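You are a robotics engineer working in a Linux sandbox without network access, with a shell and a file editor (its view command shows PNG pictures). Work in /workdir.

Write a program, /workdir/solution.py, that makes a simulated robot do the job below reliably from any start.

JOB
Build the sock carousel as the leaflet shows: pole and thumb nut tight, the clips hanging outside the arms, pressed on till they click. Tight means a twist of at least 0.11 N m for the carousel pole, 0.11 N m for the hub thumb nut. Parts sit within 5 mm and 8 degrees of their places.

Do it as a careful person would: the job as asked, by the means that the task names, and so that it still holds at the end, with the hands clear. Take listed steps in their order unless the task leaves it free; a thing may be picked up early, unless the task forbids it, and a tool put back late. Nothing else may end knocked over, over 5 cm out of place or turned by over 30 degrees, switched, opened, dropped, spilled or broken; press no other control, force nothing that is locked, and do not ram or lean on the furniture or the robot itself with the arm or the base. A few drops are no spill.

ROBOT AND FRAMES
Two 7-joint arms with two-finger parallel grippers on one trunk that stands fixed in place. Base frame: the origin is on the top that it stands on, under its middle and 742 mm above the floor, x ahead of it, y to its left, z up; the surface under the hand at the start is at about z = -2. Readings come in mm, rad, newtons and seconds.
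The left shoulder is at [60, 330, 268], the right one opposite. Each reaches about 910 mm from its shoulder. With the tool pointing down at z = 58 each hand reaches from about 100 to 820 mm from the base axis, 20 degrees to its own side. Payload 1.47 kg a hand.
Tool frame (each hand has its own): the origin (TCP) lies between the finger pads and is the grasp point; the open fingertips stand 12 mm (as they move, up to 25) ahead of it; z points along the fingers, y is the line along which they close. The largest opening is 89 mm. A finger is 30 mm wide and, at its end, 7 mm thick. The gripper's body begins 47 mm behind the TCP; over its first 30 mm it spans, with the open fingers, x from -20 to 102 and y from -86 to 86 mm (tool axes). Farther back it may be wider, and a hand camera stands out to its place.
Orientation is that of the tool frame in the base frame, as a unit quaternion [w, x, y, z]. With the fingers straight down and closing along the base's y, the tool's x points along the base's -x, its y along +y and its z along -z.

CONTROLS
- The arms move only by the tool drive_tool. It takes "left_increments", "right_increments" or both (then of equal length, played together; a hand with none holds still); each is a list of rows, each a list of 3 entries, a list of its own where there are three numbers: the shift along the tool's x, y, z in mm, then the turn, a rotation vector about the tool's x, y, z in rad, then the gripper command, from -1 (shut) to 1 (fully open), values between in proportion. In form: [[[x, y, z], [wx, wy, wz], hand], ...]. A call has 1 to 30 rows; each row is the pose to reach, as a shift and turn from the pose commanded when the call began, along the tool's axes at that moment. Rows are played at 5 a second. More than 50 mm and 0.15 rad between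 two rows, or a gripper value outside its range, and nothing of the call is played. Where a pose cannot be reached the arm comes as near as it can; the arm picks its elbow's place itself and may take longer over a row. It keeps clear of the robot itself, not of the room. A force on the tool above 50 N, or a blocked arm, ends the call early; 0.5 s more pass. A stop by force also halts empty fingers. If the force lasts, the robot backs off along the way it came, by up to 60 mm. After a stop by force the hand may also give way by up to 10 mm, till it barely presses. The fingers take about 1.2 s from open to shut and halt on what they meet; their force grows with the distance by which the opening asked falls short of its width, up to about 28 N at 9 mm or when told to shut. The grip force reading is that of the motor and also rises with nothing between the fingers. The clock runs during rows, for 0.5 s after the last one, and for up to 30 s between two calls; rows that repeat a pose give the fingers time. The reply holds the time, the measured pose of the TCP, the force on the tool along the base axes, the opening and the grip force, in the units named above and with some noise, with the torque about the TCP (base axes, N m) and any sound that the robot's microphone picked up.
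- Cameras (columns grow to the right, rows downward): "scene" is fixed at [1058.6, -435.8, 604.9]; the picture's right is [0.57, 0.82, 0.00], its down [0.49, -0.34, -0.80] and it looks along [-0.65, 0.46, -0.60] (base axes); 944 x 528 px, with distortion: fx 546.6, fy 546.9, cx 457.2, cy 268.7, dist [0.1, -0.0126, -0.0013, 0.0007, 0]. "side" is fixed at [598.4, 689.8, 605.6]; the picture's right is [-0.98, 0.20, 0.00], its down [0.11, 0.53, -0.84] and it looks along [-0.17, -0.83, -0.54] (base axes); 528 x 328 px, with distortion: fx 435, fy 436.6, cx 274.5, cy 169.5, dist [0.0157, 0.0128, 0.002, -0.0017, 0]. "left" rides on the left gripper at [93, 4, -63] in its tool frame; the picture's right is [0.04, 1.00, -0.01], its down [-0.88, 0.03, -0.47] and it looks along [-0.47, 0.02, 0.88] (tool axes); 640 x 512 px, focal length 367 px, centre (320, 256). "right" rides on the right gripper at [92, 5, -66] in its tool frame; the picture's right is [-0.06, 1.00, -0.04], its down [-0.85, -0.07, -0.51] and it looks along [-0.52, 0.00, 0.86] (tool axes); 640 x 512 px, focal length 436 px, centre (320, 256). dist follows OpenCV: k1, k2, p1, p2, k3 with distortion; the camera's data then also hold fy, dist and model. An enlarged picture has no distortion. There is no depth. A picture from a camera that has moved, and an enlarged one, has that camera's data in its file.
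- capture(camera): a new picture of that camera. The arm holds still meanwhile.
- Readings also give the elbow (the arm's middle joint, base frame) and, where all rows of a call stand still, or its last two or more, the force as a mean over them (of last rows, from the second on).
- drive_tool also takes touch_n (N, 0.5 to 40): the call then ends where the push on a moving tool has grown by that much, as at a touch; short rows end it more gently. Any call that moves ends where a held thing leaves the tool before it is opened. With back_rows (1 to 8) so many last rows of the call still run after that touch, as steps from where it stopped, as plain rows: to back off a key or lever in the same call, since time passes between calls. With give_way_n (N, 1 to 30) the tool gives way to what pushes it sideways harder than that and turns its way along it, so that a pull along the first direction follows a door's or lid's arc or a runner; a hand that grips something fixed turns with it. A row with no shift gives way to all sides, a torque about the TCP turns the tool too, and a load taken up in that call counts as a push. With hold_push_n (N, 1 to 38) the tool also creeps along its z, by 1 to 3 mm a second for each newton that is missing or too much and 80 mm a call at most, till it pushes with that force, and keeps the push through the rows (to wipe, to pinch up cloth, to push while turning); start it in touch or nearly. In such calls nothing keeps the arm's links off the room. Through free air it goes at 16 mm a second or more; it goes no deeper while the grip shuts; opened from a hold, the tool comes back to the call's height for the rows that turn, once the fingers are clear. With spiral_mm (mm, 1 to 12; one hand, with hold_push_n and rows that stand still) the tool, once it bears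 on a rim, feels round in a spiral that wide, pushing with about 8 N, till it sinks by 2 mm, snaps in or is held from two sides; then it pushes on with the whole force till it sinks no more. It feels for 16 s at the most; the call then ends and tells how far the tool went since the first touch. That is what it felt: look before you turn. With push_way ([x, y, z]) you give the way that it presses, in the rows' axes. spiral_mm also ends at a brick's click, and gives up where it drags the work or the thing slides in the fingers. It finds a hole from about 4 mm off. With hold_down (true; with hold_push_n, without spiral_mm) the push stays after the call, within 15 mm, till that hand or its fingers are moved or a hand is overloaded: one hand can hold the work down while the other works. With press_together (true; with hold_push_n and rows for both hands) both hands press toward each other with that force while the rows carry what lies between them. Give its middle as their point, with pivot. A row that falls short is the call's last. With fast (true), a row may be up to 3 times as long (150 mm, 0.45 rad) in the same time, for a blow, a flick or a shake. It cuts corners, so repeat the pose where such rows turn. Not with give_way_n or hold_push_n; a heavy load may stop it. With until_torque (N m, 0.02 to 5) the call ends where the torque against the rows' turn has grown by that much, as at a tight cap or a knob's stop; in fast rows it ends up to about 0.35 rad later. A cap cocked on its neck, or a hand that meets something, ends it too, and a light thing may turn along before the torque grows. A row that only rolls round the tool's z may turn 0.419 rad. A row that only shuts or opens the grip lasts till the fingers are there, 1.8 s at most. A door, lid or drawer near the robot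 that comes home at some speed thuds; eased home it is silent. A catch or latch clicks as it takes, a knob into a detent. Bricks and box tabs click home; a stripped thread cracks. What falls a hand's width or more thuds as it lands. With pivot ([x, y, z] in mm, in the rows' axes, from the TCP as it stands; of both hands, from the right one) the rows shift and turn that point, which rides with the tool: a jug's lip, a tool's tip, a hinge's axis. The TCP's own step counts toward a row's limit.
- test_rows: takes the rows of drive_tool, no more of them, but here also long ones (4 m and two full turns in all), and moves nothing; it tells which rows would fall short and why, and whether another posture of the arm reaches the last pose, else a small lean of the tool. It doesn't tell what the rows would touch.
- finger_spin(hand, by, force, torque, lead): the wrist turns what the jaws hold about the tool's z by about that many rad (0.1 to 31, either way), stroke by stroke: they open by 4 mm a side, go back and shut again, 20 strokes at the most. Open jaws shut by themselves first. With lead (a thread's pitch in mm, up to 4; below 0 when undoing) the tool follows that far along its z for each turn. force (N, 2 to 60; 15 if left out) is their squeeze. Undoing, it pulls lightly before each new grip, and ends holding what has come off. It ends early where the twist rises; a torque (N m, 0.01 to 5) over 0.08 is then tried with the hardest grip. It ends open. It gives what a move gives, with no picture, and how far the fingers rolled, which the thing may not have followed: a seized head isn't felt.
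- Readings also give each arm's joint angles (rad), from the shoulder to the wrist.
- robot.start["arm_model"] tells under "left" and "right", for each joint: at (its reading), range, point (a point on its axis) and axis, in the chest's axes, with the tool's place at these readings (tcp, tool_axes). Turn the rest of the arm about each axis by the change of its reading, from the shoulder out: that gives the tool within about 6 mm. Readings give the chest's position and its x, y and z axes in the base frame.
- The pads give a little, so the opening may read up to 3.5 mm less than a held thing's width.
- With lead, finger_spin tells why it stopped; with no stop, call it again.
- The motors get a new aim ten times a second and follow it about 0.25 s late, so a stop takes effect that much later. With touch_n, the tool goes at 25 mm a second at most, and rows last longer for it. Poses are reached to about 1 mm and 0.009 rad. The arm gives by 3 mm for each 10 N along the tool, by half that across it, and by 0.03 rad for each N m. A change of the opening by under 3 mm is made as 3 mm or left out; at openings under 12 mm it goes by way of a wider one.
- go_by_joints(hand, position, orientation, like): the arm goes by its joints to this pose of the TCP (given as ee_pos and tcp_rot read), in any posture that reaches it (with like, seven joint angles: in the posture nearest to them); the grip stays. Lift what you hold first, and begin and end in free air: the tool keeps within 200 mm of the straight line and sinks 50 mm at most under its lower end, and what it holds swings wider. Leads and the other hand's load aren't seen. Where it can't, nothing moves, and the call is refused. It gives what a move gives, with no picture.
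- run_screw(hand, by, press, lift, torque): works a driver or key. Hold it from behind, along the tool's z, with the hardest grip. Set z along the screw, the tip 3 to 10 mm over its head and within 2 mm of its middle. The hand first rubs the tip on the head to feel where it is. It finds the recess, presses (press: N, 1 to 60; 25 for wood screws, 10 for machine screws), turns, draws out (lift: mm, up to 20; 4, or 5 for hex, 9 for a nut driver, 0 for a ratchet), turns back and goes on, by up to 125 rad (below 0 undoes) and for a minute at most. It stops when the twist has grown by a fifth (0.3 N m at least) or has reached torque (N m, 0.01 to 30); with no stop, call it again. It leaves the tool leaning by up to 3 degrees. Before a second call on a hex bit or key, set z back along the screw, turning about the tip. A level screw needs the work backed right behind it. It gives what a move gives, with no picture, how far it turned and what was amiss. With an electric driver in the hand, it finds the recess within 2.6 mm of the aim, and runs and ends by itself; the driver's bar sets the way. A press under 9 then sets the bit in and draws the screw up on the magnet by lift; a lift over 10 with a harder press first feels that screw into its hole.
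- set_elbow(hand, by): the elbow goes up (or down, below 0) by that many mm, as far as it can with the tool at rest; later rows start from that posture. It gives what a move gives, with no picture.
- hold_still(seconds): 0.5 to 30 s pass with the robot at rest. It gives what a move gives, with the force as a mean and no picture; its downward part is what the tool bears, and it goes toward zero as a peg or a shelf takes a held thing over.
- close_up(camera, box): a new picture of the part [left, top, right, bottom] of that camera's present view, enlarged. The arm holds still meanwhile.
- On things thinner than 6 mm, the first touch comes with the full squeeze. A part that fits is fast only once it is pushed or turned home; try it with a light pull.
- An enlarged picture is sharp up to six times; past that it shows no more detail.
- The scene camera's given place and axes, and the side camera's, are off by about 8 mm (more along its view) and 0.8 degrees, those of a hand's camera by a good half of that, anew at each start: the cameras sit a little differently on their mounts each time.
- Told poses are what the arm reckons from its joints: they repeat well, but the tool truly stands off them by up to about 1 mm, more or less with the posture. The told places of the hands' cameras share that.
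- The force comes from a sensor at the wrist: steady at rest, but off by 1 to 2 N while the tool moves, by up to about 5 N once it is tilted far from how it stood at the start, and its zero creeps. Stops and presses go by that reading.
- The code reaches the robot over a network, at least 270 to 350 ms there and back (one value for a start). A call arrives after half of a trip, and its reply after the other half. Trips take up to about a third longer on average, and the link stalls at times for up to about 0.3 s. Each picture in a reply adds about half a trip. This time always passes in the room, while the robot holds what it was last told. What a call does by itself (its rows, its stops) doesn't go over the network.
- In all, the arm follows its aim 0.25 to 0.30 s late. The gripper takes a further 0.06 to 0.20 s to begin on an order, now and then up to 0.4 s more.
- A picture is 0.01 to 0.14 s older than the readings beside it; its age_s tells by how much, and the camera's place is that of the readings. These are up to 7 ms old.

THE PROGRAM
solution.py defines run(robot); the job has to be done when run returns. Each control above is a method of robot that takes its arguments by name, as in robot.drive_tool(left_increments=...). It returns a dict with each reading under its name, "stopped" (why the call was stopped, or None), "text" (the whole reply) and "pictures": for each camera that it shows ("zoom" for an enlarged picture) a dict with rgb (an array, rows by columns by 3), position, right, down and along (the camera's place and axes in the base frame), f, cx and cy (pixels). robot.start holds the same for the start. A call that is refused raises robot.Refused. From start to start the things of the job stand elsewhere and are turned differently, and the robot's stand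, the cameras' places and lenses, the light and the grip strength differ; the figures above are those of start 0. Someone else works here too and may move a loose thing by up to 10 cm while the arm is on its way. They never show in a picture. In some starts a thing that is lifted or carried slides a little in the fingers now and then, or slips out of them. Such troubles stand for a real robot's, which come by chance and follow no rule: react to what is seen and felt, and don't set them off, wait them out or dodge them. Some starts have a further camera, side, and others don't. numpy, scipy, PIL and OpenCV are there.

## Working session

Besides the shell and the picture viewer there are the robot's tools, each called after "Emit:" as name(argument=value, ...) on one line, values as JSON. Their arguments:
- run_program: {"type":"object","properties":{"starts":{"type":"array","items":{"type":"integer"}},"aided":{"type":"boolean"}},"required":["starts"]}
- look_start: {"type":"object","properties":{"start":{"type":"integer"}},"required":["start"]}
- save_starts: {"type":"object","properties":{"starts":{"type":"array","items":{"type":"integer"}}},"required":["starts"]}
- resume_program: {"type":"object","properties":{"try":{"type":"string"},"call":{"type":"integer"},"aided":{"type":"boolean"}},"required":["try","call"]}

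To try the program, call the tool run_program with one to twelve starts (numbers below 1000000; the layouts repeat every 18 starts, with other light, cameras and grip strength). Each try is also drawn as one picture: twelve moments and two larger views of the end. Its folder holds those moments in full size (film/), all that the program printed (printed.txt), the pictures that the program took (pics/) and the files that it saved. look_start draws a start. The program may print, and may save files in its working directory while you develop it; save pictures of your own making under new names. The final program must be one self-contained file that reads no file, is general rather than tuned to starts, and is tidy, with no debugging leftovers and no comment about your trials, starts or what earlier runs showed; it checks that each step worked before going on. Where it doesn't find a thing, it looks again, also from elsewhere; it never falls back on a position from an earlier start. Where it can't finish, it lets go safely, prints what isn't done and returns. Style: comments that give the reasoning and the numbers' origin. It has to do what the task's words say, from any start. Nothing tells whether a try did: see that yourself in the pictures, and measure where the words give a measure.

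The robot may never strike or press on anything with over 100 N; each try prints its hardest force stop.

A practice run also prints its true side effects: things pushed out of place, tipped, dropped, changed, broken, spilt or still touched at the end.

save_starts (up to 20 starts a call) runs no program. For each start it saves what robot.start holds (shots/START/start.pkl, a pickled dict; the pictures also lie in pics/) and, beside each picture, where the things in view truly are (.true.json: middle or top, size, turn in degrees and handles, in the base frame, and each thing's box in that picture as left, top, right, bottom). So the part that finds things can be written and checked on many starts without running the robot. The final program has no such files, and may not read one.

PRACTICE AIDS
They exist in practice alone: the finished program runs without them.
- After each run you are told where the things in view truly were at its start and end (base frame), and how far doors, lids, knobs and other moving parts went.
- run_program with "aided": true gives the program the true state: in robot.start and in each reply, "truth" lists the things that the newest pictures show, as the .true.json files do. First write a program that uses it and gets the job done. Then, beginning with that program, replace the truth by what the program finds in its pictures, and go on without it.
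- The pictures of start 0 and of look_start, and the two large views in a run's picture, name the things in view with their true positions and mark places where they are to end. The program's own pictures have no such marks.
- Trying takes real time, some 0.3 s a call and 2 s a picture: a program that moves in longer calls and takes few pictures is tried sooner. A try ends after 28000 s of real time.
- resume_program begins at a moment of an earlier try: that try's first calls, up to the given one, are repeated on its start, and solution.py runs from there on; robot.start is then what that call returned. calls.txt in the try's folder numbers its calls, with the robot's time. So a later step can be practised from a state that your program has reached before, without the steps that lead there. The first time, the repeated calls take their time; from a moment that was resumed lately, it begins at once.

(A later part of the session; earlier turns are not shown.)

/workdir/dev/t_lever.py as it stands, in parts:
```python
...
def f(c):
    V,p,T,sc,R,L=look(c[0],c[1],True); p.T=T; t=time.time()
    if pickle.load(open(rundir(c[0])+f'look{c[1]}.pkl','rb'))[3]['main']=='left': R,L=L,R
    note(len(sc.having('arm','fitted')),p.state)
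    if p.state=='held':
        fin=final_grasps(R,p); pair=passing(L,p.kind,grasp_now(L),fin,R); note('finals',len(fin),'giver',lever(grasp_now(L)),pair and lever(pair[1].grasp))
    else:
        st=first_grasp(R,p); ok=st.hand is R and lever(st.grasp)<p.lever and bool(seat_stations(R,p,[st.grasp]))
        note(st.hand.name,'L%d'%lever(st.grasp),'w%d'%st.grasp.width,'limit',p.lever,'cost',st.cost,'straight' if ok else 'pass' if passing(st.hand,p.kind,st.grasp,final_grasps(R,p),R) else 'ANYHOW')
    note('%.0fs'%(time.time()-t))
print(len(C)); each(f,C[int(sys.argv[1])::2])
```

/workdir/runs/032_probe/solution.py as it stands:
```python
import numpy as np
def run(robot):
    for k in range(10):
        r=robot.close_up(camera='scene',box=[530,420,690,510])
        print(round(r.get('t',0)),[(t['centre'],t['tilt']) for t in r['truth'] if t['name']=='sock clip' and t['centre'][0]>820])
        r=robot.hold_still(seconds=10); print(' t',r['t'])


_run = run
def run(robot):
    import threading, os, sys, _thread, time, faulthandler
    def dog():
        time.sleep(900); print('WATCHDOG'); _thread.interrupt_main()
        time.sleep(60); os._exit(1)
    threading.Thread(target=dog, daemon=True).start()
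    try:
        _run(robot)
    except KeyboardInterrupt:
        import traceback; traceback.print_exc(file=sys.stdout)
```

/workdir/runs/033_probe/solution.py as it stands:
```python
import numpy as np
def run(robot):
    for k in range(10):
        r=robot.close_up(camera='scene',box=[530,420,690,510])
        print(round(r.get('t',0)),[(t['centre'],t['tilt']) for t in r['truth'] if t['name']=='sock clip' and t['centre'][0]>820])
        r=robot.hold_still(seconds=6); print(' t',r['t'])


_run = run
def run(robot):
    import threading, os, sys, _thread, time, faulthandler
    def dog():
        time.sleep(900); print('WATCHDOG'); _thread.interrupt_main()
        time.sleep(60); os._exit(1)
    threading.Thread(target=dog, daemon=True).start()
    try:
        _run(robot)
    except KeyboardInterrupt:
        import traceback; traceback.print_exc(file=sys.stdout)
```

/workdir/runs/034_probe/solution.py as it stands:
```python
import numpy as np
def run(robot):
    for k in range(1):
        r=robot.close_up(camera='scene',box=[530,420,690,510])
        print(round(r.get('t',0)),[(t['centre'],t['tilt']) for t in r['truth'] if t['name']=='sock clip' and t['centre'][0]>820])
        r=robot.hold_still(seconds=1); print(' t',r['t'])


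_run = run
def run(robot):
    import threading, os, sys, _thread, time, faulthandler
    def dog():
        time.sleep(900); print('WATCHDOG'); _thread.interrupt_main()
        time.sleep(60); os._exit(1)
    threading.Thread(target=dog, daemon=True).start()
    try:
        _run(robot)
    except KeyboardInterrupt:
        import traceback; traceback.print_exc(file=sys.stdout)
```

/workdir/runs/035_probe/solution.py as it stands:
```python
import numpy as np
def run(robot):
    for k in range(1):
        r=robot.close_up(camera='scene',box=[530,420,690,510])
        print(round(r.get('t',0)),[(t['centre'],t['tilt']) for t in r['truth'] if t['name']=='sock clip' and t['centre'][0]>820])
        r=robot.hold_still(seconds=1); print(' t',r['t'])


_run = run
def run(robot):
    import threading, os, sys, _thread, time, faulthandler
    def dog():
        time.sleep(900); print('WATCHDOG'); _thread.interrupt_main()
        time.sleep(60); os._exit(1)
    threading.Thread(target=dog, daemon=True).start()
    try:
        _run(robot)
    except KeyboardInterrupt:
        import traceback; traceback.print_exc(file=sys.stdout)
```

```bash
cd /workdir && sed -i "s/'straight' if ok else/'straight' if ok else 'relay' if st.hand is R and seat_stations(R,p,[st.grasp]) else/; s/C\[int(sys.argv\[1\])::2\]/C/" dev/t_lever.py && timeout 200 ./py dev/t_lever.py | cut -c8-110; (timeout 420 ./py dev/mock.py 44 +sd > /tmp/m44.txt 2>&1 &  timeout 420 ./py dev/mock.py 49 > /tmp/m49.txt 2>&1; wait); for f in /tmp/m44.txt /tmp/m49.txt; do grep -i "setback\|set down\|Traceback\|Error" $f | head -8 | cut -c1-200; tail -3 $f | cut -c1-300; done
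```

```text
tart139', 49, 41) 4 loose | right L41 w11 limit 39.0 cost 2.80 relay | 3s
tart140', 46, 48) 4 loose | right L29 w11 limit 39.0 cost 2.24 straight | 1s
tart141', 20, 69) 0 loose | right L64 w9 limit 39.0 cost 2.95 relay | 3s
tart142', 48, 49) 4 loose | right L22 w11 limit 39.0 cost 1.75 straight | 1s
tart143', 21, 54) 0 loose | right L57 w9 limit 39.0 cost 2.78 relay | 2s
tart143', 28, 49) 1 loose | right L15 w11 limit 39.0 cost 2.28 straight | 1s
tart145', 69, 78) 5 loose | right L19 w11 limit 39.0 cost 2.90 straight | 0s
tart146', 42, 44) 4 loose | right L38 w11 limit 39.0 cost 1.56 straight | 0s
tart148', 24, 50) 1 loose | right L35 w9 limit 39.0 cost 2.95 straight | 1s
tart152', 58, 42) 3 loose | right L34 w11 limit 39.0 cost 1.81 straight | 1s
tart152', 66, 46) 4 loose | right L21 w11 limit 39.0 cost 2.02 straight | 1s
tart153', 41, 46) 3 loose | right L38 w11 limit 39.0 cost 1.51 straight | 0s
tart154', 45, 44) 4 loose | right L36 w11 limit 39.0 cost 2.67 straight | 1s
tart156', 41, 46) 3 loose | right L38 w11 limit 39.0 cost 1.92 straight | 1s
tart156', 48, 46) 4 loose | right L38 w11 limit 39.0 cost 1.92 straight | 1s
tart157', 39, 46) 3 loose | right L21 w11 limit 39.0 cost 1.67 straight | 1s
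tart157', 45, 42) 4 loose | right L41 w11 limit 39.0 cost 2.80 relay | 3s
tart157', 51, 51) 5 loose | right L43 w11 limit 39.0 cost 2.53 relay | 23s
tart159', 17, 69) 0 loose | right L64 w9 limit 39.0 cost 2.96 relay | 3s
tart159', 36, 49) 3 loose | right L38 w11 limit 39.0 cost 1.57 straight | 1s
tart159', 42, 45) 4 loose | right L38 w11 limit 39.0 cost 1.69 straight | 1s
tart164', 50, 46) 4 loose | right L38 w11 limit 39.0 cost 1.49 straight | 0s
tart164', 57, 53) 5 loose | right L61 w9 limit 39.0 cost 4.26 relay | 1s
tart165', 24, 52) 0 loose | right L35 w9 limit 39.0 cost 2.78 straight | 1s
tart165', 64, 54) 5 loose | right L50 w9 limit 39.0 cost 2.91 relay | 3s
tart167', 43, 44) 3 loose | right L36 w11 limit 39.0 cost 1.51 straight | 0s
tart169', 24, 63) 1 loose | right L55 w11 limit 39.0 cost 2.09 relay | 1s
tart169', 42, 47) 4 loose | right L24 w11 limit 39.0 cost 1.52 straight | 1s
tart169', 48, 46) 5 loose | right L37 w11 limit 39.0 cost 2.08 straight | 0s
tart170', 43, 45) 4 loose | right L21 w11 limit 39.0 cost 1.86 straight | 1s
tart172', 53, 44) 4 loose | right L36 w11 limit 39.0 cost 2.64 straight | 1s
44 set down nut right  | !!slide | !!slide | !!slide | !!slide | !!drop | the arm slipped out of the fingers. | a missing arm is nowhere to be seen. | set down arm right  | seize arm left cost | !!sli
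44 set down nut right  | !!slide | !!slide | !!slide | !!slide | !!drop | the arm slipped out of the fingers. | a missing arm is nowhere to be seen. | set down arm right  | seize arm left cost | !!slide | !!slide | !!slide | !!slide | sim 2058 s, cpu 382 s, 341 pics, 979 calls, H []
49 set down nut right  | seize arm left cost | sim 1708 s, cpu 229 s, 285 pics, 852 calls, H []
49 set down nut right  | seize arm left cost | sim 1708 s, cpu 229 s, 285 pics, 852 calls, H []
```

```bash
cd /workdir && cat src/*_*.py | grep -v '^ *note(' > solution.py && python3 -m py_compile solution.py && python3 dev/lint.py solution.py && cp solution.py dev/final_2.py && cp -r src dev/src_bak10 && diff dev/final_1.py solution.py | grep '^>' | cut -c3- | sed -n '1,200p' | grep -n "steep\|score > 0.4"
```

```text
unused top ['run']
attrs stored only []
max line 139 while: [1069]
14:def fit_steep(kind, views, spot, poses, within, others):
22:                if score > 0.4 and 0.3 < sure < kind.proof + 0.1 and len(near) > 1:
23:                    sure, T = max((sure, T), fit_steep(kind, near, spot, poses, within, others), key=lambda result: result[0])
```

Emit:
run_program(starts=[191,193,194,195,198,201,202,203,204,205,206,207])

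```text
start 191: the program ran to its end; ended at 2148 s after 1199 calls; force stops 0; side effects: none; picture: runs/042_start191/film.png
truly, at the start (base frame, mm): arm hub middle [354.0, -402.0, 16.0], turned -1.0 degrees; hub cover middle [385.0, -260.0, 12.0], turned -111.0 degrees; carousel arm middle [165.0, -357.0, 16.0], turned -108.0 degrees; carousel arm middle [251.0, -421.0, 26.0], turned 175.0 degrees; carousel arm middle [242.0, -177.0, 5.0], turned -9.0 degrees; carousel arm middle [257.0, -315.0, 26.0], turned 174.0 degrees; carousel arm middle [262.0, -259.0, 26.0], turned 172.0 degrees; carousel arm middle [272.0, -221.0, 26.0], turned -179.0 degrees; carousel pole middle [730.0, -271.0, 23.0], turned 86.0 degrees; hub thumb nut middle [781.0, -224.0, 6.0], turned -53.0 degrees; sock clip middle [613.0, -430.0, 35.0], turned -110.0 degrees; sock clip middle [662.0, -420.0, 36.0], turned -94.0 degrees; sock clip middle [699.0, -422.0, 36.0], turned -94.0 degrees; sock clip middle [736.0, -425.0, 36.0], turned -92.0 degrees; sock clip middle [762.0, -440.0, 35.0], turned -104.0 degrees; sock clip middle [810.0, -430.0, 36.0], turned -94.0 degrees
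truly, at the end (base frame, mm): arm hub middle [503.0, -362.0, 208.0], turned -116.0 degrees; hub cover middle [503.0, -361.0, 233.0], turned 151.0 degrees; carousel arm middle [531.0, -306.0, 219.0], turned 63.0 degrees; carousel arm middle [537.0, -414.0, 219.0], turned -57.0 degrees; carousel arm middle [565.0, -358.0, 219.0], turned 3.0 degrees; carousel arm middle [468.0, -310.0, 219.0], turned 124.0 degrees; carousel arm middle [474.0, -417.0, 219.0], turned -118.0 degrees; carousel arm middle [441.0, -365.0, 219.0], turned -177.0 degrees; carousel pole middle [503.0, -362.0, 141.0], turned 84.0 degrees; hub thumb nut middle [503.0, -362.0, 246.0], turned 121.0 degrees; sock clip middle [451.0, -460.0, 212.0], turned -120.0 degrees; sock clip middle [392.0, -368.0, 212.0], turned -177.0 degrees; sock clip middle [441.0, -269.0, 212.0], turned 125.0 degrees; sock clip middle [553.0, -262.0, 212.0], turned 64.0 degrees; sock clip middle [614.0, -356.0, 212.0], turned 3.0 degrees; sock clip middle [563.0, -455.0, 212.0], turned -58.0 degrees
The carousel is built.

start 193: the program ran to its end; ended at 2359 s after 1248 calls; force stops 0; side effects: none; picture: runs/042_start193/film.png
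truly, at the start (base frame, mm): arm hub middle [372.0, -313.0, 15.0], turned -60.0 degrees; hub cover middle [374.0, -157.0, 11.0], turned 83.0 degrees; carousel arm middle [192.0, -238.0, 17.0], turned 177.0 degrees; carousel arm middle [176.0, -313.0, 9.0], turned -62.0 degrees; carousel arm middle [178.0, -140.0, 11.0], turned 104.0 degrees; carousel arm middle [278.0, -215.0, 24.0], turned 169.0 degrees; carousel arm middle [277.0, -179.0, 24.0], turned 170.0 degrees; carousel arm middle [271.0, -142.0, 24.0], turned 173.0 degrees; carousel pole middle [731.0, -146.0, 21.0], turned 90.0 degrees; hub thumb nut middle [905.0, -359.0, 2.0], turned -109.0 degrees; sock clip middle [646.0, -309.0, 34.0], turned -101.0 degrees; sock clip middle [682.0, -307.0, 34.0], turned -97.0 degrees; sock clip middle [722.0, -304.0, 34.0], turned -88.0 degrees; sock clip middle [752.0, -305.0, 34.0], turned -72.0 degrees; sock clip middle [782.0, -315.0, 32.0], turned -90.0 degrees; sock clip middle [835.0, -299.0, 35.0], turned -101.0 degrees
truly, at the end (base frame, mm): arm hub middle [512.0, -250.0, 204.0], turned -62.0 degrees; hub cover middle [513.0, -250.0, 229.0], turned 144.0 degrees; carousel arm middle [451.0, -247.0, 215.0], turned 177.0 degrees; carousel arm middle [573.0, -253.0, 215.0], turned -3.0 degrees; carousel arm middle [480.0, -302.0, 215.0], turned -122.0 degrees; carousel arm middle [484.0, -195.0, 215.0], turned 118.0 degrees; carousel arm middle [540.0, -304.0, 215.0], turned -63.0 degrees; carousel arm middle [545.0, -198.0, 215.0], turned 57.0 degrees; carousel pole middle [512.0, -250.0, 138.0], turned -178.0 degrees; hub thumb nut middle [512.0, -250.0, 242.0], turned -50.0 degrees; sock clip middle [572.0, -157.0, 208.0], turned 58.0 degrees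; sock clip middle [461.0, -152.0, 208.0], turned 119.0 degrees; sock clip middle [562.0, -348.0, 208.0], turned -64.0 degrees; sock clip middle [454.0, -343.0, 208.0], turned -124.0 degrees; sock clip middle [622.0, -255.0, 208.0], turned -3.0 degrees; sock clip middle [402.0, -245.0, 208.0], turned 178.0 degrees
The carousel is built.

start 194: the program ran to its end; ended at 2150 s after 1140 calls; force stops 0; side effects: none; picture: runs/042_start194/film.png
truly, at the start (base frame, mm): arm hub middle [358.0, -320.0, 10.0], turned 164.0 degrees; hub cover middle [379.0, -233.0, 7.0], turned 117.0 degrees; carousel arm middle [199.0, -85.0, -1.0], turned 160.0 degrees; carousel arm middle [428.0, -400.0, 7.0], turned -20.0 degrees; carousel arm middle [267.0, -277.0, 20.0], turned -171.0 degrees; carousel arm middle [237.0, -223.0, 19.0], turned 169.0 degrees; carousel arm middle [264.0, -199.0, 20.0], turned 173.0 degrees; carousel arm middle [251.0, -155.0, 19.0], turned 175.0 degrees; carousel pole middle [730.0, -228.0, 17.0], turned 83.0 degrees; hub thumb nut middle [865.0, -383.0, -3.0], turned 111.0 degrees; sock clip middle [627.0, -371.0, 30.0], turned -109.0 degrees; sock clip middle [665.0, -373.0, 30.0], turned -100.0 degrees; sock clip middle [692.0, -376.0, 30.0], turned -97.0 degrees; sock clip middle [729.0, -381.0, 30.0], turned -97.0 degrees; sock clip middle [765.0, -385.0, 30.0], turned -97.0 degrees; sock clip middle [794.0, -405.0, 28.0], turned -94.0 degrees
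truly, at the end (base frame, mm): arm hub middle [499.0, -306.0, 201.0], turned 108.0 degrees; hub cover middle [500.0, -307.0, 226.0], turned -174.0 degrees; carousel arm middle [457.0, -351.0, 212.0], turned -133.0 degrees; carousel arm middle [439.0, -293.0, 212.0], turned 168.0 degrees; carousel arm middle [481.0, -248.0, 212.0], turned 108.0 degrees; carousel arm middle [560.0, -320.0, 212.0], turned -13.0 degrees; carousel arm middle [541.0, -261.0, 212.0], turned 47.0 degrees; carousel arm middle [518.0, -365.0, 212.0], turned -72.0 degrees; carousel pole middle [500.0, -306.0, 134.0], turned -151.0 degrees; hub thumb nut middle [500.0, -306.0, 239.0], turned 81.0 degrees; sock clip middle [466.0, -201.0, 205.0], turned 108.0 degrees; sock clip middle [424.0, -387.0, 205.0], turned -134.0 degrees; sock clip middle [533.0, -412.0, 205.0], turned -74.0 degrees; sock clip middle [391.0, -283.0, 205.0], turned 168.0 degrees; sock clip middle [607.0, -330.0, 205.0], turned -13.0 degrees; sock clip middle [574.0, -225.0, 205.0], turned 48.0 degrees
The carousel is built.

start 195: the program ran to its end; ended at 2335 s after 1245 calls; force stops 0; side effects: none; picture: runs/042_start195/film.png
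truly, at the start (base frame, mm): arm hub middle [389.0, -232.0, 14.0], turned 123.0 degrees; hub cover middle [391.0, -95.0, 10.0], turned -10.0 degrees; carousel arm middle [263.0, -231.0, 23.0], turned -161.0 degrees; carousel arm middle [292.0, -67.0, 10.0], turned 14.0 degrees; carousel arm middle [172.0, -73.0, 3.0], turned -171.0 degrees; carousel arm middle [276.0, -195.0, 24.0], turned -165.0 degrees; carousel arm middle [267.0, -141.0, 24.0], turned -173.0 degrees; carousel arm middle [252.0, -100.0, 24.0], turned 12.0 degrees; carousel pole middle [720.0, -4.0, 21.0], turned 103.0 degrees; hub thumb nut middle [699.0, 44.0, 3.0], turned -54.0 degrees; sock clip middle [661.0, -177.0, 34.0], turned -77.0 degrees; sock clip middle [699.0, -186.0, 33.0], turned -86.0 degrees; sock clip middle [734.0, -171.0, 33.0], turned -84.0 degrees; sock clip middle [772.0, -152.0, 34.0], turned -77.0 degrees; sock clip middle [805.0, -153.0, 33.0], turned -75.0 degrees; sock clip middle [840.0, -155.0, 32.0], turned -91.0 degrees
truly, at the end (base frame, mm): arm hub middle [526.0, -160.0, 209.0], turned 163.0 degrees; hub cover middle [526.0, -160.0, 234.0], turned -38.0 degrees; carousel arm middle [512.0, -98.0, 220.0], turned 102.0 degrees; carousel arm middle [466.0, -141.0, 220.0], turned 163.0 degrees; carousel arm middle [572.0, -117.0, 220.0], turned 42.0 degrees; carousel arm middle [539.0, -222.0, 220.0], turned -78.0 degrees; carousel arm middle [586.0, -179.0, 220.0], turned -18.0 degrees; carousel arm middle [479.0, -202.0, 220.0], turned -138.0 degrees; carousel pole middle [525.0, -160.0, 141.0], turned 89.0 degrees; hub thumb nut middle [525.0, -160.0, 248.0], turned 69.0 degrees; sock clip middle [418.0, -126.0, 213.0], turned 163.0 degrees; sock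 clip middle [550.0, -271.0, 213.0], turned -79.0 degrees; sock clip middle [502.0, -49.0, 213.0], turned 103.0 degrees; sock clip middle [442.0, -236.0, 213.0], turned -139.0 degrees; sock clip middle [633.0, -195.0, 213.0], turned -18.0 degrees; sock clip middle [609.0, -84.0, 213.0], turned 43.0 degrees
Setback: the arm has been moved.
Setback: the arm is not where it was.
The carousel is built.

start 198: the program ran to its end; ended at 2178 s after 1150 calls; force stops 0; side effects: none; picture: runs/042_start198/film.png
truly, at the start (base frame, mm): arm hub middle [549.0, -47.0, 18.0], turned -86.0 degrees; hub cover middle [489.0, -119.0, 14.0], turned -138.0 degrees; carousel arm middle [711.0, -226.0, 12.0], turned -165.0 degrees; carousel arm middle [545.0, -132.0, 14.0], turned 53.0 degrees; carousel arm middle [561.0, -324.0, 7.0], turned 29.0 degrees; carousel arm middle [618.0, -166.0, 27.0], turned -32.0 degrees; carousel arm middle [598.0, -188.0, 27.0], turned -30.0 degrees; carousel arm middle [510.0, -207.0, 20.0], turned 150.0 degrees; carousel pole middle [185.0, 26.0, 25.0], turned -122.0 degrees; hub thumb nut middle [380.0, -134.0, 16.0], turned 55.0 degrees; sock clip middle [362.0, 113.0, 37.0], turned 46.0 degrees; sock clip middle [327.0, 136.0, 36.0], turned 58.0 degrees; sock clip middle [284.0, 145.0, 38.0], turned 58.0 degrees; sock clip middle [266.0, 171.0, 37.0], turned 55.0 degrees; sock clip middle [221.0, 184.0, 38.0], turned 58.0 degrees; sock clip middle [190.0, 204.0, 38.0], turned 58.0 degrees
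truly, at the end (base frame, mm): arm hub middle [429.0, -1.0, 209.0], turned -2.0 degrees; hub cover middle [429.0, -1.0, 234.0], turned 27.0 degrees; carousel arm middle [491.0, -2.0, 220.0], turned 0.0 degrees; carousel arm middle [367.0, 0.0, 220.0], turned 179.0 degrees; carousel arm middle [461.0, 52.0, 220.0], turned 59.0 degrees; carousel arm middle [400.0, 53.0, 220.0], turned 119.0 degrees; carousel arm middle [459.0, -56.0, 220.0], turned -61.0 degrees; carousel arm middle [397.0, -54.0, 220.0], turned -121.0 degrees; carousel pole middle [429.0, -1.0, 142.0], turned -68.0 degrees; hub thumb nut middle [429.0, -1.0, 248.0], turned 157.0 degrees; sock clip middle [376.0, 96.0, 214.0], turned 120.0 degrees; sock clip middle [482.0, -99.0, 213.0], turned -62.0 degrees; sock clip middle [541.0, -2.0, 213.0], turned -3.0 degrees; sock clip middle [486.0, 94.0, 214.0], turned 59.0 degrees; sock clip middle [371.0, -96.0, 213.0], turned -122.0 degrees; sock clip middle [318.0, 0.0, 213.0], turned -179.0 degrees
Setback: the fingers did not get the clip.
The carousel is built.

start 201: the program ran to its end; ended at 2789 s after 1458 calls; force stops 0; side effects: none; picture: runs/042_start201/film.png
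truly, at the start (base frame, mm): arm hub middle [394.0, -343.0, 11.0], turned 173.0 degrees; hub cover middle [412.0, -255.0, 7.0], turned 64.0 degrees; carousel arm middle [150.0, -277.0, -1.0], turned -85.0 degrees; carousel arm middle [256.0, -349.0, 19.0], turned -109.0 degrees; carousel arm middle [403.0, -403.0, 7.0], turned -179.0 degrees; carousel arm middle [269.0, -276.0, 21.0], turned 3.0 degrees; carousel arm middle [266.0, -236.0, 21.0], turned -177.0 degrees; carousel arm middle [265.0, -205.0, 21.0], turned -176.0 degrees; carousel pole middle [740.0, -179.0, 18.0], turned 93.0 degrees; hub thumb nut middle [587.0, -150.0, 9.0], turned -91.0 degrees; sock clip middle [641.0, -348.0, 31.0], turned -74.0 degrees; sock clip middle [671.0, -348.0, 31.0], turned -89.0 degrees; sock clip middle [730.0, -351.0, 30.0], turned -78.0 degrees; sock clip middle [767.0, -333.0, 32.0], turned -87.0 degrees; sock clip middle [803.0, -345.0, 31.0], turned -80.0 degrees; sock clip middle [833.0, -329.0, 32.0], turned -86.0 degrees
truly, at the end (base frame, mm): arm hub middle [524.0, -300.0, 206.0], turned -19.0 degrees; hub cover middle [523.0, -300.0, 231.0], turned 93.0 degrees; carousel arm middle [476.0, -342.0, 217.0], turned -139.0 degrees; carousel arm middle [511.0, -238.0, 217.0], turned 101.0 degrees; carousel arm middle [583.0, -320.0, 217.0], turned -19.0 degrees; carousel arm middle [464.0, -280.0, 217.0], turned 161.0 degrees; carousel arm middle [536.0, -362.0, 217.0], turned -79.0 degrees; carousel arm middle [571.0, -259.0, 217.0], turned 41.0 degrees; carousel pole middle [523.0, -300.0, 138.0], turned -70.0 degrees; hub thumb nut middle [523.0, -300.0, 245.0], turned -139.0 degrees; sock clip middle [501.0, -189.0, 210.0], turned 103.0 degrees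; sock clip middle [608.0, -226.0, 210.0], turned 41.0 degrees; sock clip middle [545.0, -412.0, 210.0], turned -80.0 degrees; sock clip middle [631.0, -336.0, 210.0], turned -20.0 degrees; sock clip middle [438.0, -375.0, 210.0], turned -140.0 degrees; sock clip middle [417.0, -264.0, 210.0], turned 162.0 degrees
Setback: the fingers did not get the arm.
Setback: the fingers did not get the arm.
Setback: the clip slipped out of the fingers.
Setback: the clip slipped out of the fingers.
The carousel is built.

start 202: the program ran to its end; ended at 2325 s after 1224 calls; force stops 0; side effects: none; picture: runs/042_start202/film.png
truly, at the start (base frame, mm): arm hub middle [404.0, -275.0, 12.0], turned 55.0 degrees; hub cover middle [375.0, -171.0, 8.0], turned 140.0 degrees; carousel arm middle [324.0, -329.0, 8.0], turned -102.0 degrees; carousel arm middle [236.0, -290.0, 21.0], turned -164.0 degrees; carousel arm middle [269.0, -253.0, 21.0], turned -178.0 degrees; carousel arm middle [267.0, -215.0, 21.0], turned 3.0 degrees; carousel arm middle [279.0, -164.0, 21.0], turned -170.0 degrees; carousel arm middle [272.0, -145.0, 8.0], turned -116.0 degrees; carousel pole middle [710.0, -136.0, 17.0], turned -70.0 degrees; hub thumb nut middle [567.0, -105.0, 10.0], turned 166.0 degrees; sock clip middle [628.0, -301.0, 29.0], turned -111.0 degrees; sock clip middle [669.0, -298.0, 29.0], turned -86.0 degrees; sock clip middle [696.0, -282.0, 31.0], turned -88.0 degrees; sock clip middle [732.0, -281.0, 31.0], turned -88.0 degrees; sock clip middle [767.0, -280.0, 31.0], turned -88.0 degrees; sock clip middle [815.0, -278.0, 31.0], turned -73.0 degrees
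truly, at the end (base frame, mm): arm hub middle [504.0, -245.0, 193.0], turned -35.0 degrees; hub cover middle [505.0, -245.0, 217.0], turned 13.0 degrees; carousel arm middle [558.0, -220.0, 204.0], turned 25.0 degrees; carousel arm middle [498.0, -303.0, 204.0], turned -97.0 degrees; carousel arm middle [451.0, -270.0, 204.0], turned -156.0 degrees; carousel arm middle [510.0, -186.0, 204.0], turned 84.0 degrees; carousel arm middle [553.0, -279.0, 204.0], turned -35.0 degrees; carousel arm middle [456.0, -211.0, 204.0], turned 145.0 degrees; carousel pole middle [505.0, -245.0, 130.0], turned -35.0 degrees; hub thumb nut middle [505.0, -245.0, 230.0], turned -140.0 degrees; sock clip middle [492.0, -350.0, 197.0], turned -99.0 degrees; sock clip middle [408.0, -289.0, 197.0], turned -156.0 degrees; sock clip middle [514.0, -140.0, 198.0], turned 86.0 degrees; sock clip middle [418.0, -184.0, 197.0], turned 145.0 degrees; sock clip middle [600.0, -201.0, 198.0], turned 24.0 degrees; sock clip middle [591.0, -306.0, 197.0], turned -36.0 degrees
The carousel is built.

start 203: the program ran to its end; ended at 2379 s after 1270 calls; force stops 0; side effects: none; picture: runs/042_start203/film.png
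truly, at the start (base frame, mm): arm hub middle [402.0, -331.0, 17.0], turned 1.0 degrees; hub cover middle [393.0, -222.0, 14.0], turned -162.0 degrees; carousel arm middle [276.0, -373.0, 26.0], turned -173.0 degrees; carousel arm middle [200.0, -303.0, 14.0], turned -85.0 degrees; carousel arm middle [148.0, -259.0, 10.0], turned 74.0 degrees; carousel arm middle [279.0, -280.0, 26.0], turned -4.0 degrees; carousel arm middle [282.0, -243.0, 26.0], turned -4.0 degrees; carousel arm middle [280.0, -183.0, 20.0], turned -141.0 degrees; carousel pole middle [731.0, -244.0, 24.0], turned 86.0 degrees; hub thumb nut middle [662.0, -304.0, 15.0], turned 54.0 degrees; sock clip middle [618.0, -392.0, 36.0], turned -112.0 degrees; sock clip middle [658.0, -401.0, 35.0], turned -73.0 degrees; sock clip middle [703.0, -389.0, 36.0], turned -94.0 degrees; sock clip middle [744.0, -405.0, 35.0], turned -80.0 degrees; sock clip middle [774.0, -393.0, 36.0], turned -94.0 degrees; sock clip middle [809.0, -395.0, 36.0], turned -94.0 degrees
truly, at the end (base frame, mm): arm hub middle [514.0, -332.0, 200.0], turned 113.0 degrees; hub cover middle [515.0, -332.0, 224.0], turned -152.0 degrees; carousel arm middle [478.0, -379.0, 211.0], turned -128.0 degrees; carousel arm middle [573.0, -340.0, 211.0], turned -8.0 degrees; carousel arm middle [455.0, -325.0, 211.0], turned 173.0 degrees; carousel arm middle [550.0, -285.0, 211.0], turned 53.0 degrees; carousel arm middle [491.0, -277.0, 211.0], turned 113.0 degrees; carousel arm middle [537.0, -387.0, 211.0], turned -67.0 degrees; carousel pole middle [515.0, -332.0, 136.0], turned 119.0 degrees; hub thumb nut middle [515.0, -332.0, 237.0], turned -144.0 degrees; sock clip middle [620.0, -346.0, 204.0], turned -8.0 degrees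; sock clip middle [472.0, -234.0, 204.0], turned 115.0 degrees; sock clip middle [556.0, -430.0, 204.0], turned -69.0 degrees; sock clip middle [448.0, -415.0, 204.0], turned -130.0 degrees; sock clip middle [409.0, -319.0, 204.0], turned 173.0 degrees; sock clip middle [578.0, -247.0, 204.0], turned 54.0 degrees
Setback: the arm is not where it was.
Setback: the fingers did not get the arm.
Setback: the fingers did not get the arm.
The carousel is built.

start 204: the program ran to its end; ended at 2244 s after 1223 calls; force stops 0; side effects: none; picture: runs/042_start204/film.png
truly, at the start (base frame, mm): arm hub middle [366.0, -366.0, 13.0], turned -7.0 degrees; hub cover middle [397.0, -231.0, 9.0], turned -75.0 degrees; carousel arm middle [263.0, -402.0, 22.0], turned -2.0 degrees; carousel arm middle [265.0, -364.0, 22.0], turned 178.0 degrees; carousel arm middle [187.0, -423.0, 9.0], turned 93.0 degrees; carousel arm middle [268.0, -289.0, 22.0], turned -2.0 degrees; carousel arm middle [270.0, -251.0, 22.0], turned 178.0 degrees; carousel arm middle [273.0, -220.0, 22.0], turned 178.0 degrees; carousel pole middle [727.0, -242.0, 20.0], turned 88.0 degrees; hub thumb nut middle [682.0, -301.0, 11.0], turned -58.0 degrees; sock clip middle [629.0, -387.0, 33.0], turned -92.0 degrees; sock clip middle [665.0, -389.0, 33.0], turned -92.0 degrees; sock clip middle [701.0, -390.0, 33.0], turned -92.0 degrees; sock clip middle [737.0, -392.0, 33.0], turned -92.0 degrees; sock clip middle [780.0, -403.0, 32.0], turned -82.0 degrees; sock clip middle [820.0, -395.0, 33.0], turned -91.0 degrees
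truly, at the end (base frame, mm): arm hub middle [507.0, -336.0, 199.0], turned -108.0 degrees; hub cover middle [507.0, -336.0, 224.0], turned 17.0 degrees; carousel arm middle [488.0, -393.0, 210.0], turned -109.0 degrees; carousel arm middle [566.0, -324.0, 210.0], turned 11.0 degrees; carousel arm middle [466.0, -292.0, 210.0], turned 133.0 degrees; carousel arm middle [448.0, -348.0, 210.0], turned -169.0 degrees; carousel arm middle [526.0, -279.0, 210.0], turned 71.0 degrees; carousel arm middle [546.0, -382.0, 210.0], turned -50.0 degrees; carousel pole middle [507.0, -336.0, 134.0], turned -41.0 degrees; hub thumb nut middle [507.0, -336.0, 236.0], turned -158.0 degrees; sock clip middle [401.0, -357.0, 203.0], turned -170.0 degrees; sock clip middle [472.0, -438.0, 203.0], turned -111.0 degrees; sock clip middle [542.0, -234.0, 203.0], turned 72.0 degrees; sock clip middle [613.0, -315.0, 203.0], turned 12.0 degrees; sock clip middle [577.0, -419.0, 203.0], turned -51.0 degrees; sock clip middle [434.0, -256.0, 203.0], turned 132.0 degrees
Setback: there is no free way for the arm.
The carousel is built.

start 205: the program ran to its end; ended at 2419 s after 1292 calls; force stops 0; side effects: none; picture: runs/042_start205/film.png
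truly, at the start (base frame, mm): arm hub middle [582.0, -429.0, 14.0], turned 37.0 degrees; hub cover middle [484.0, -413.0, 10.0], turned 139.0 degrees; carousel arm middle [627.0, -533.0, 8.0], turned -132.0 degrees; carousel arm middle [557.0, -613.0, 10.0], turned 9.0 degrees; carousel arm middle [382.0, -529.0, 3.0], turned 81.0 degrees; carousel arm middle [497.0, -527.0, 23.0], turned -102.0 degrees; carousel arm middle [459.0, -521.0, 23.0], turned -100.0 degrees; carousel arm middle [426.0, -504.0, 23.0], turned -101.0 degrees; carousel pole middle [510.0, -59.0, 20.0], turned 170.0 degrees; hub thumb nut middle [562.0, -136.0, 11.0], turned 56.0 degrees; sock clip middle [651.0, -176.0, 33.0], turned -16.0 degrees; sock clip middle [649.0, -140.0, 33.0], turned -10.0 degrees; sock clip middle [655.0, -104.0, 33.0], turned -10.0 degrees; sock clip middle [672.0, -72.0, 32.0], turned -19.0 degrees; sock clip middle [686.0, -31.0, 31.0], turned -25.0 degrees; sock clip middle [678.0, 11.0, 33.0], turned -23.0 degrees
truly, at the end (base frame, mm): arm hub middle [576.0, -291.0, 203.0], turned 6.0 degrees; hub cover middle [576.0, -292.0, 228.0], turned 171.0 degrees; carousel arm middle [551.0, -347.0, 214.0], turned -114.0 degrees; carousel arm middle [515.0, -297.0, 214.0], turned -174.0 degrees; carousel arm middle [637.0, -285.0, 214.0], turned 5.0 degrees; carousel arm middle [601.0, -235.0, 214.0], turned 66.0 degrees; carousel arm middle [612.0, -341.0, 214.0], turned -54.0 degrees; carousel arm middle [541.0, -241.0, 214.0], turned 126.0 degrees; carousel pole middle [577.0, -291.0, 137.0], turned -1.0 degrees; hub thumb nut middle [577.0, -291.0, 241.0], turned 99.0 degrees; sock clip middle [621.0, -191.0, 207.0], turned 66.0 degrees; sock clip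 middle [512.0, -202.0, 207.0], turned 127.0 degrees; sock clip middle [467.0, -303.0, 207.0], turned -175.0 degrees; sock clip middle [686.0, -281.0, 207.0], turned 5.0 degrees; sock clip middle [640.0, -381.0, 207.0], turned -55.0 degrees; sock clip middle [530.0, -392.0, 207.0], turned -116.0 degrees
Setback: the fingers did not get the arm.
Setback: the fingers did not get the clip.
Setback: the fingers did not get the clip.
Setback: the clip is not where it was.
The carousel is built.

start 206: the program ran to its end; ended at 2773 s after 1460 calls; force stops 0; side effects: wj sock clip1 on the floor; picture: runs/042_start206/film.png
truly, at the start (base frame, mm): arm hub middle [358.0, -399.0, 18.0], turned 94.0 degrees; hub cover middle [378.0, -267.0, 14.0], turned -109.0 degrees; carousel arm middle [281.0, -375.0, 27.0], turned -156.0 degrees; carousel arm middle [212.0, -137.0, 4.0], turned 103.0 degrees; carousel arm middle [226.0, -318.0, 26.0], turned 158.0 degrees; carousel arm middle [259.0, -289.0, 27.0], turned 176.0 degrees; carousel arm middle [253.0, -261.0, 27.0], turned 175.0 degrees; carousel arm middle [252.0, -217.0, 27.0], turned 176.0 degrees; carousel pole middle [701.0, -259.0, 25.0], turned 86.0 degrees; hub thumb nut middle [848.0, -428.0, 5.0], turned 164.0 degrees; sock clip middle [598.0, -413.0, 36.0], turned -91.0 degrees; sock clip middle [636.0, -402.0, 37.0], turned -94.0 degrees; sock clip middle [685.0, -407.0, 37.0], turned -91.0 degrees; sock clip middle [716.0, -418.0, 36.0], turned -89.0 degrees; sock clip middle [743.0, -410.0, 37.0], turned -94.0 degrees; sock clip middle [770.0, -420.0, 36.0], turned -94.0 degrees
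truly, at the end (base frame, mm): arm hub middle [483.0, -347.0, 202.0], turned -31.0 degrees; hub cover middle [482.0, -347.0, 226.0], turned -11.0 degrees; carousel arm middle [484.0, -287.0, 213.0], turned 90.0 degrees; carousel arm middle [431.0, -376.0, 213.0], turned -151.0 degrees; carousel arm middle [432.0, -317.0, 212.0], turned 150.0 degrees; carousel arm middle [479.0, -407.0, 212.0], turned -95.0 degrees; carousel arm middle [534.0, -378.0, 212.0], turned -31.0 degrees; carousel arm middle [535.0, -318.0, 212.0], turned 30.0 degrees; carousel pole middle [483.0, -347.0, 138.0], turned -50.0 degrees; hub thumb nut middle [483.0, -347.0, 239.0], turned -152.0 degrees; sock clip middle [576.0, -294.0, 206.0], turned 29.0 degrees; sock clip middle [357.0, -1092.0, -735.0], turned -9.0 degrees; sock clip middle [484.0, -240.0, 206.0], turned 91.0 degrees; sock clip middle [389.0, -398.0, 206.0], turned -152.0 degrees; sock clip middle [574.0, -402.0, 206.0], turned -31.0 degrees; sock clip middle [391.0, -293.0, 206.0], turned 149.0 degrees
Setback: the clip is not on its seat.
Setback: a missing clip is nowhere to be seen.
Setback: a missing clip is nowhere to be seen.
Setback: a missing clip is nowhere to be seen.
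Not finished: a missing clip is nowhere to be seen. Not fitted: clip.

start 207: the program ran to its end; ended at 2079 s after 1142 calls; force stops 0; side effects: none; picture: runs/042_start207/film.png
truly, at the start (base frame, mm): arm hub middle [427.0, -324.0, 16.0], turned 103.0 degrees; hub cover middle [430.0, -178.0, 13.0], turned 158.0 degrees; carousel arm middle [367.0, -368.0, 10.0], turned 170.0 degrees; carousel arm middle [209.0, -318.0, 10.0], turned -32.0 degrees; carousel arm middle [257.0, -70.0, 5.0], turned 74.0 degrees; carousel arm middle [314.0, -231.0, 25.0], turned 1.0 degrees; carousel arm middle [318.0, -188.0, 25.0], turned -171.0 degrees; carousel arm middle [312.0, -155.0, 25.0], turned 2.0 degrees; carousel pole middle [768.0, -156.0, 23.0], turned 91.0 degrees; hub thumb nut middle [761.0, -360.0, 14.0], turned 123.0 degrees; sock clip middle [679.0, -307.0, 36.0], turned -89.0 degrees; sock clip middle [720.0, -315.0, 35.0], turned -98.0 degrees; sock clip middle [751.0, -305.0, 36.0], turned -89.0 degrees; sock clip middle [797.0, -314.0, 35.0], turned -84.0 degrees; sock clip middle [825.0, -320.0, 34.0], turned -79.0 degrees; sock clip middle [859.0, -303.0, 36.0], turned -89.0 degrees
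truly, at the end (base frame, mm): arm hub middle [556.0, -264.0, 202.0], turned -29.0 degrees; hub cover middle [556.0, -264.0, 226.0], turned 174.0 degrees; carousel arm middle [608.0, -294.0, 213.0], turned -29.0 degrees; carousel arm middle [554.0, -204.0, 213.0], turned 91.0 degrees; carousel arm middle [503.0, -236.0, 213.0], turned 152.0 degrees; carousel arm middle [556.0, -325.0, 213.0], turned -90.0 degrees; carousel arm middle [607.0, -233.0, 212.0], turned 31.0 degrees; carousel arm middle [504.0, -295.0, 213.0], turned -149.0 degrees; carousel pole middle [556.0, -264.0, 137.0], turned 154.0 degrees; hub thumb nut middle [556.0, -264.0, 239.0], turned 35.0 degrees; sock clip middle [463.0, -320.0, 206.0], turned -150.0 degrees; sock clip middle [553.0, -156.0, 206.0], turned 92.0 degrees; sock clip middle [650.0, -317.0, 206.0], turned -30.0 degrees; sock clip middle [556.0, -372.0, 206.0], turned -91.0 degrees; sock clip middle [648.0, -208.0, 206.0], turned 32.0 degrees; sock clip middle [460.0, -214.0, 206.0], turned 153.0 degrees
The carousel is built.
```

```bash
cd /workdir && cmp solution.py dev/final_2.py && echo same && wc -l solution.py && ls runs | tail -15 && tail -40 runs/042_start206/printed.txt
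```

```text
same
2748 solution.py
041_start184
041_start188
041_start189
042_start191
042_start193
042_start194
042_start195
042_start198
042_start201
042_start202
042_start203
042_start204
042_start205
042_start206
042_start207
Setback: the clip is not on its seat.
Setback: a missing clip is nowhere to be seen.
Setback: a missing clip is nowhere to be seen.
Setback: a missing clip is nowhere to be seen.
Not finished: a missing clip is nowhere to be seen. Not fitted: clip.
```

```bash
cd /workdir && ls runs/042_start206 && wc -l runs/042_start206/calls.txt && for s in 191 193 194 195 198 201 202 203 204 205 207; do echo "== $s"; cat runs/042_start$s/printed.txt | tail -12; done
```

```text
calls.txt
film
film.png
pics
printed.txt
solution.py
1460 runs/042_start206/calls.txt
== 191
The carousel is built.
== 193
The carousel is built.
== 194
The carousel is built.
== 195
Setback: the arm has been moved.
Setback: the arm is not where it was.
The carousel is built.
== 198
Setback: the fingers did not get the clip.
The carousel is built.
== 201
Setback: the fingers did not get the arm.
Setback: the fingers did not get the arm.
Setback: the clip slipped out of the fingers.
Setback: the clip slipped out of the fingers.
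The carousel is built.
== 202
The carousel is built.
== 203
Setback: the arm is not where it was.
Setback: the fingers did not get the arm.
Setback: the fingers did not get the arm.
The carousel is built.
== 204
Setback: there is no free way for the arm.
The carousel is built.
== 205
Setback: the fingers did not get the arm.
Setback: the fingers did not get the clip.
Setback: the fingers did not get the clip.
Setback: the clip is not where it was.
The carousel is built.
== 207
The carousel is built.
```

View /workdir/runs/042_start206/film.png

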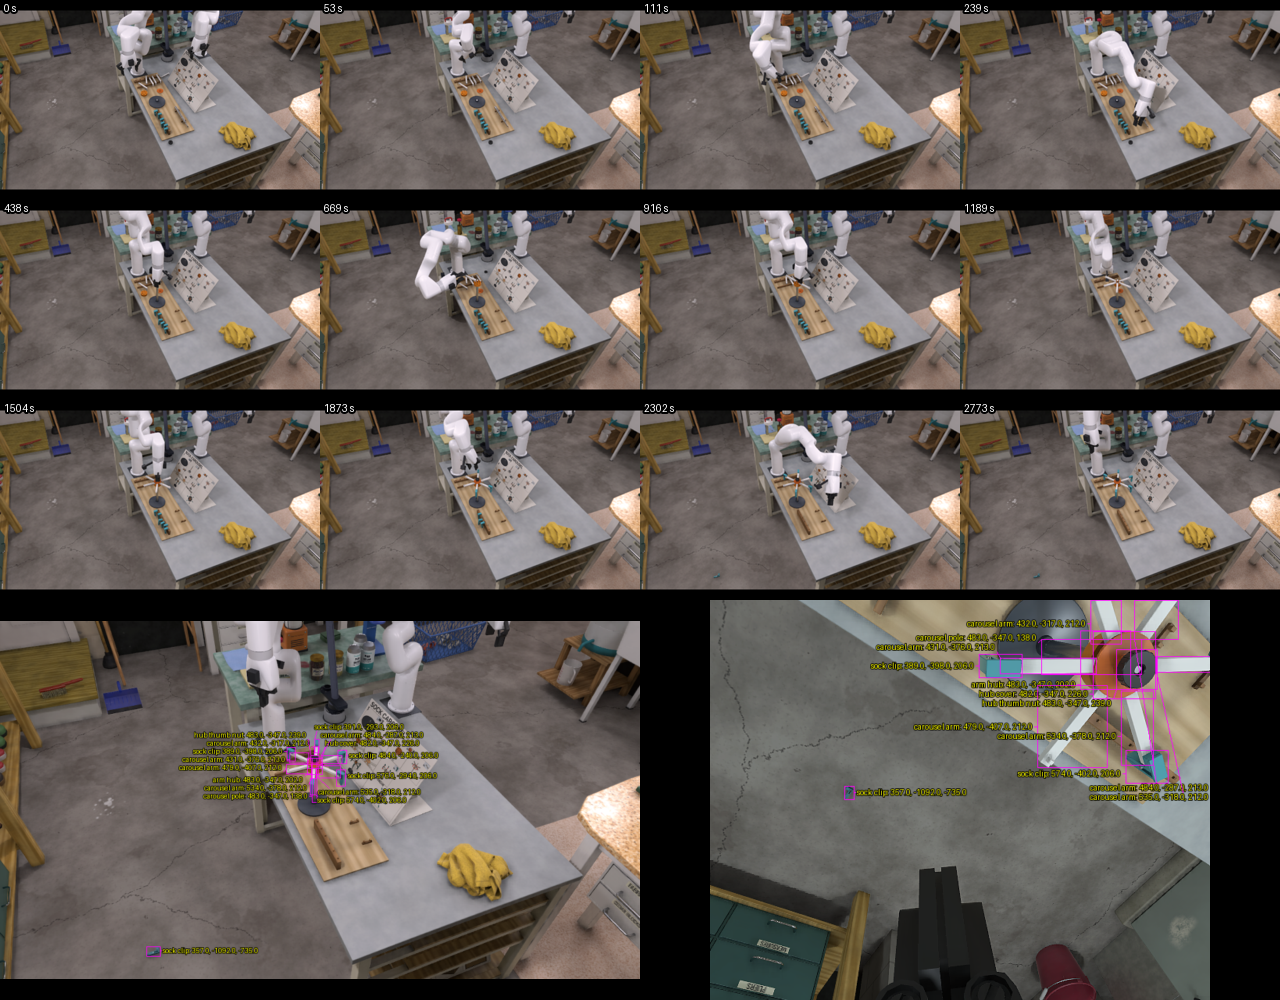

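```bash
cd /workdir && cat dev/pm.py; ls runs/042_start206/pics | grep png | wc -l; ls runs/042_start206/pics | grep png | tr '\n' ' ' | tail -c 4000; echo; sed -n 1,5p runs/042_start206/calls.txt | cut -c1-300
```

```text
from replay import *
run=sys.argv[1]; P=by_call(run); ns=[int(a) for a in sys.argv[3:]]
tile([label(cv2.imread(P[n])[...,::-1].copy(),n,(4,30),s=1) for n in ns],int(sys.argv[2]),w=1500//int(sys.argv[2]))
405
right.png 1273_right.png 1275_right.png 1277_right.png 1279_right.png 1281_right.png 1283_right.png 1285_right.png 1287_right.png 1289_right.png 128_zoom.png 1291_right.png 1293_right.png 1295_right.png 1297_right.png 1299_right.png 1301_right.png 1304_right.png 1306_right.png 1308_right.png 1310_right.png 1312_right.png 1314_right.png 1316_right.png 1318_right.png 1320_right.png 1322_right.png 1324_right.png 1326_zoom.png 1328_zoom.png 1330_zoom.png 1332_right.png 1334_right.png 1336_right.png 1338_right.png 1340_right.png 1342_right.png 1344_right.png 1346_right.png 1348_right.png 1350_right.png 1352_right.png 1355_right.png 1357_right.png 1359_right.png 1361_right.png 1363_right.png 1366_right.png 1369_right.png 1372_right.png 1374_right.png 1376_right.png 1378_right.png 1380_right.png 1382_right.png 1384_right.png 1386_right.png 1388_right.png 1390_right.png 1392_right.png 1394_right.png 1396_right.png 1398_right.png 1400_right.png 1402_right.png 1404_right.png 1406_right.png 1408_right.png 1410_right.png 1412_right.png 1414_right.png 1416_right.png 1418_right.png 1420_right.png 1422_right.png 1425_right.png 1427_zoom.png 1429_zoom.png 1431_zoom.png 1433_right.png 1435_right.png 1437_right.png 1439_right.png 1441_right.png 1443_right.png 1445_right.png 1447_right.png 1449_right.png 144_zoom.png 1451_right.png 1453_right.png 1455_right.png 1457_right.png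 1459_right.png 1461_right.png 1463_right.png 1466_right.png 1469_right.png 146_zoom.png 1472_right.png 1474_right.png 1476_right.png 1478_right.png 1480_right.png 1482_right.png 1484_right.png 1486_right.png 1488_right.png 148_right.png 1490_right.png 1492_right.png 1494_right.png 1496_right.png 1499_right.png 1501_right.png 1503_right.png 1505_right.png 1507_right.png 1509_right.png 1511_right.png 1513_right.png 1515_right.png 1517_right.png 1519_right.png 1521_right.png 1523_right.png 1525_right.png 152_right.png 157_right.png 161_right.png 162_zoom.png 164_right.png 165_zoom.png 179_zoom.png 181_zoom.png 183_zoom.png 225_zoom.png 227_zoom.png 229_zoom.png 230_zoom.png 232_zoom.png 235_zoom.png 238_zoom.png 243_zoom.png 250_zoom.png 254_zoom.png 255_zoom.png 257_zoom.png 258_zoom.png 275_zoom.png 276_zoom.png 313_zoom.png 315_zoom.png 317_zoom.png 318_zoom.png 321_zoom.png 325_zoom.png 328_zoom.png 332_zoom.png 338_right.png 343_right.png 344_zoom.png 346_right.png 347_zoom.png 388_zoom.png 391_zoom.png 393_zoom.png 394_zoom.png 397_zoom.png 399_zoom.png 403_zoom.png 409_zoom.png 415_right.png 418_right.png 419_zoom.png 421_right.png 422_zoom.png 459_zoom.png 462_zoom.png 464_zoom.png 465_zoom.png 468_zoom.png 471_zoom.png 473_zoom.png 476_zoom.png 482_right.png 487_right.png 488_zoom.png 490_right.png 491_zoom.png 527_zoom.png 529_zoom.png 531_zoom.png 532_zoom.png 535_zoom.png 538_zoom.png 540_zoom.png 543_zoom.png 549_right.png 554_right.png 555_zoom.png 557_right.png 558_zoom.png 595_zoom.png 597_zoom.png 599_zoom.png 600_zoom.png 603_zoom.png 607_zoom.png 610_zoom.png 614_zoom.png 620_zoom.png 625_zoom.png 626_zoom.png 628_zoom.png 629_zoom.png 666_zoom.png 668_zoom.png 670_zoom.png 671_zoom.png 674_zoom.png 677_zoom.png 680_zoom.png 684_zoom.png 691_right.png 695_right.png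 696_zoom.png 698_right.png 699_zoom.png 709_right.png 710_zoom.png 755_zoom.png 757_zoom.png 759_zoom.png 760_zoom.png 764_zoom.png 766_zoom.png 771_zoom.png 777_zoom.png 783_zoom.png 789_zoom.png 790_zoom.png 792_zoom.png 793_zoom.png 812_zoom.png 814_zoom.png 816_zoom.png 817_zoom.png 820_zoom.png 824_zoom.png 826_zoom.png 830_zoom.png 835_zoom.png 839_zoom.png 840_zoom.png 842_zoom.png 843_zoom.png 855_zoom.png 857_zoom.png 859_zoom.png 889_zoom.png 891_zoom.png 893_zoom.png 896_zoom.png 900_zoom.png 904_zoom.png 907_zoom.png 913_zoom.png 917_zoom.png 918_zoom.png 920_zoom.png 921_zoom.png 946_zoom.png 948_zoom.png 950_zoom.png 952_zoom.png 954_zoom.png 956_zoom.png 959_zoom.png 965_zoom.png 969_zoom.png 970_zoom.png 972_zoom.png 973_zoom.png 993_zoom.png 995_zoom.png 997_zoom.png 999_zoom.png 
1 6.4 s go_by_joints
2 9.7 s go_by_joints
3 10.0 s capture
4 12.5 s go_by_joints
5 12.8 s capture
```

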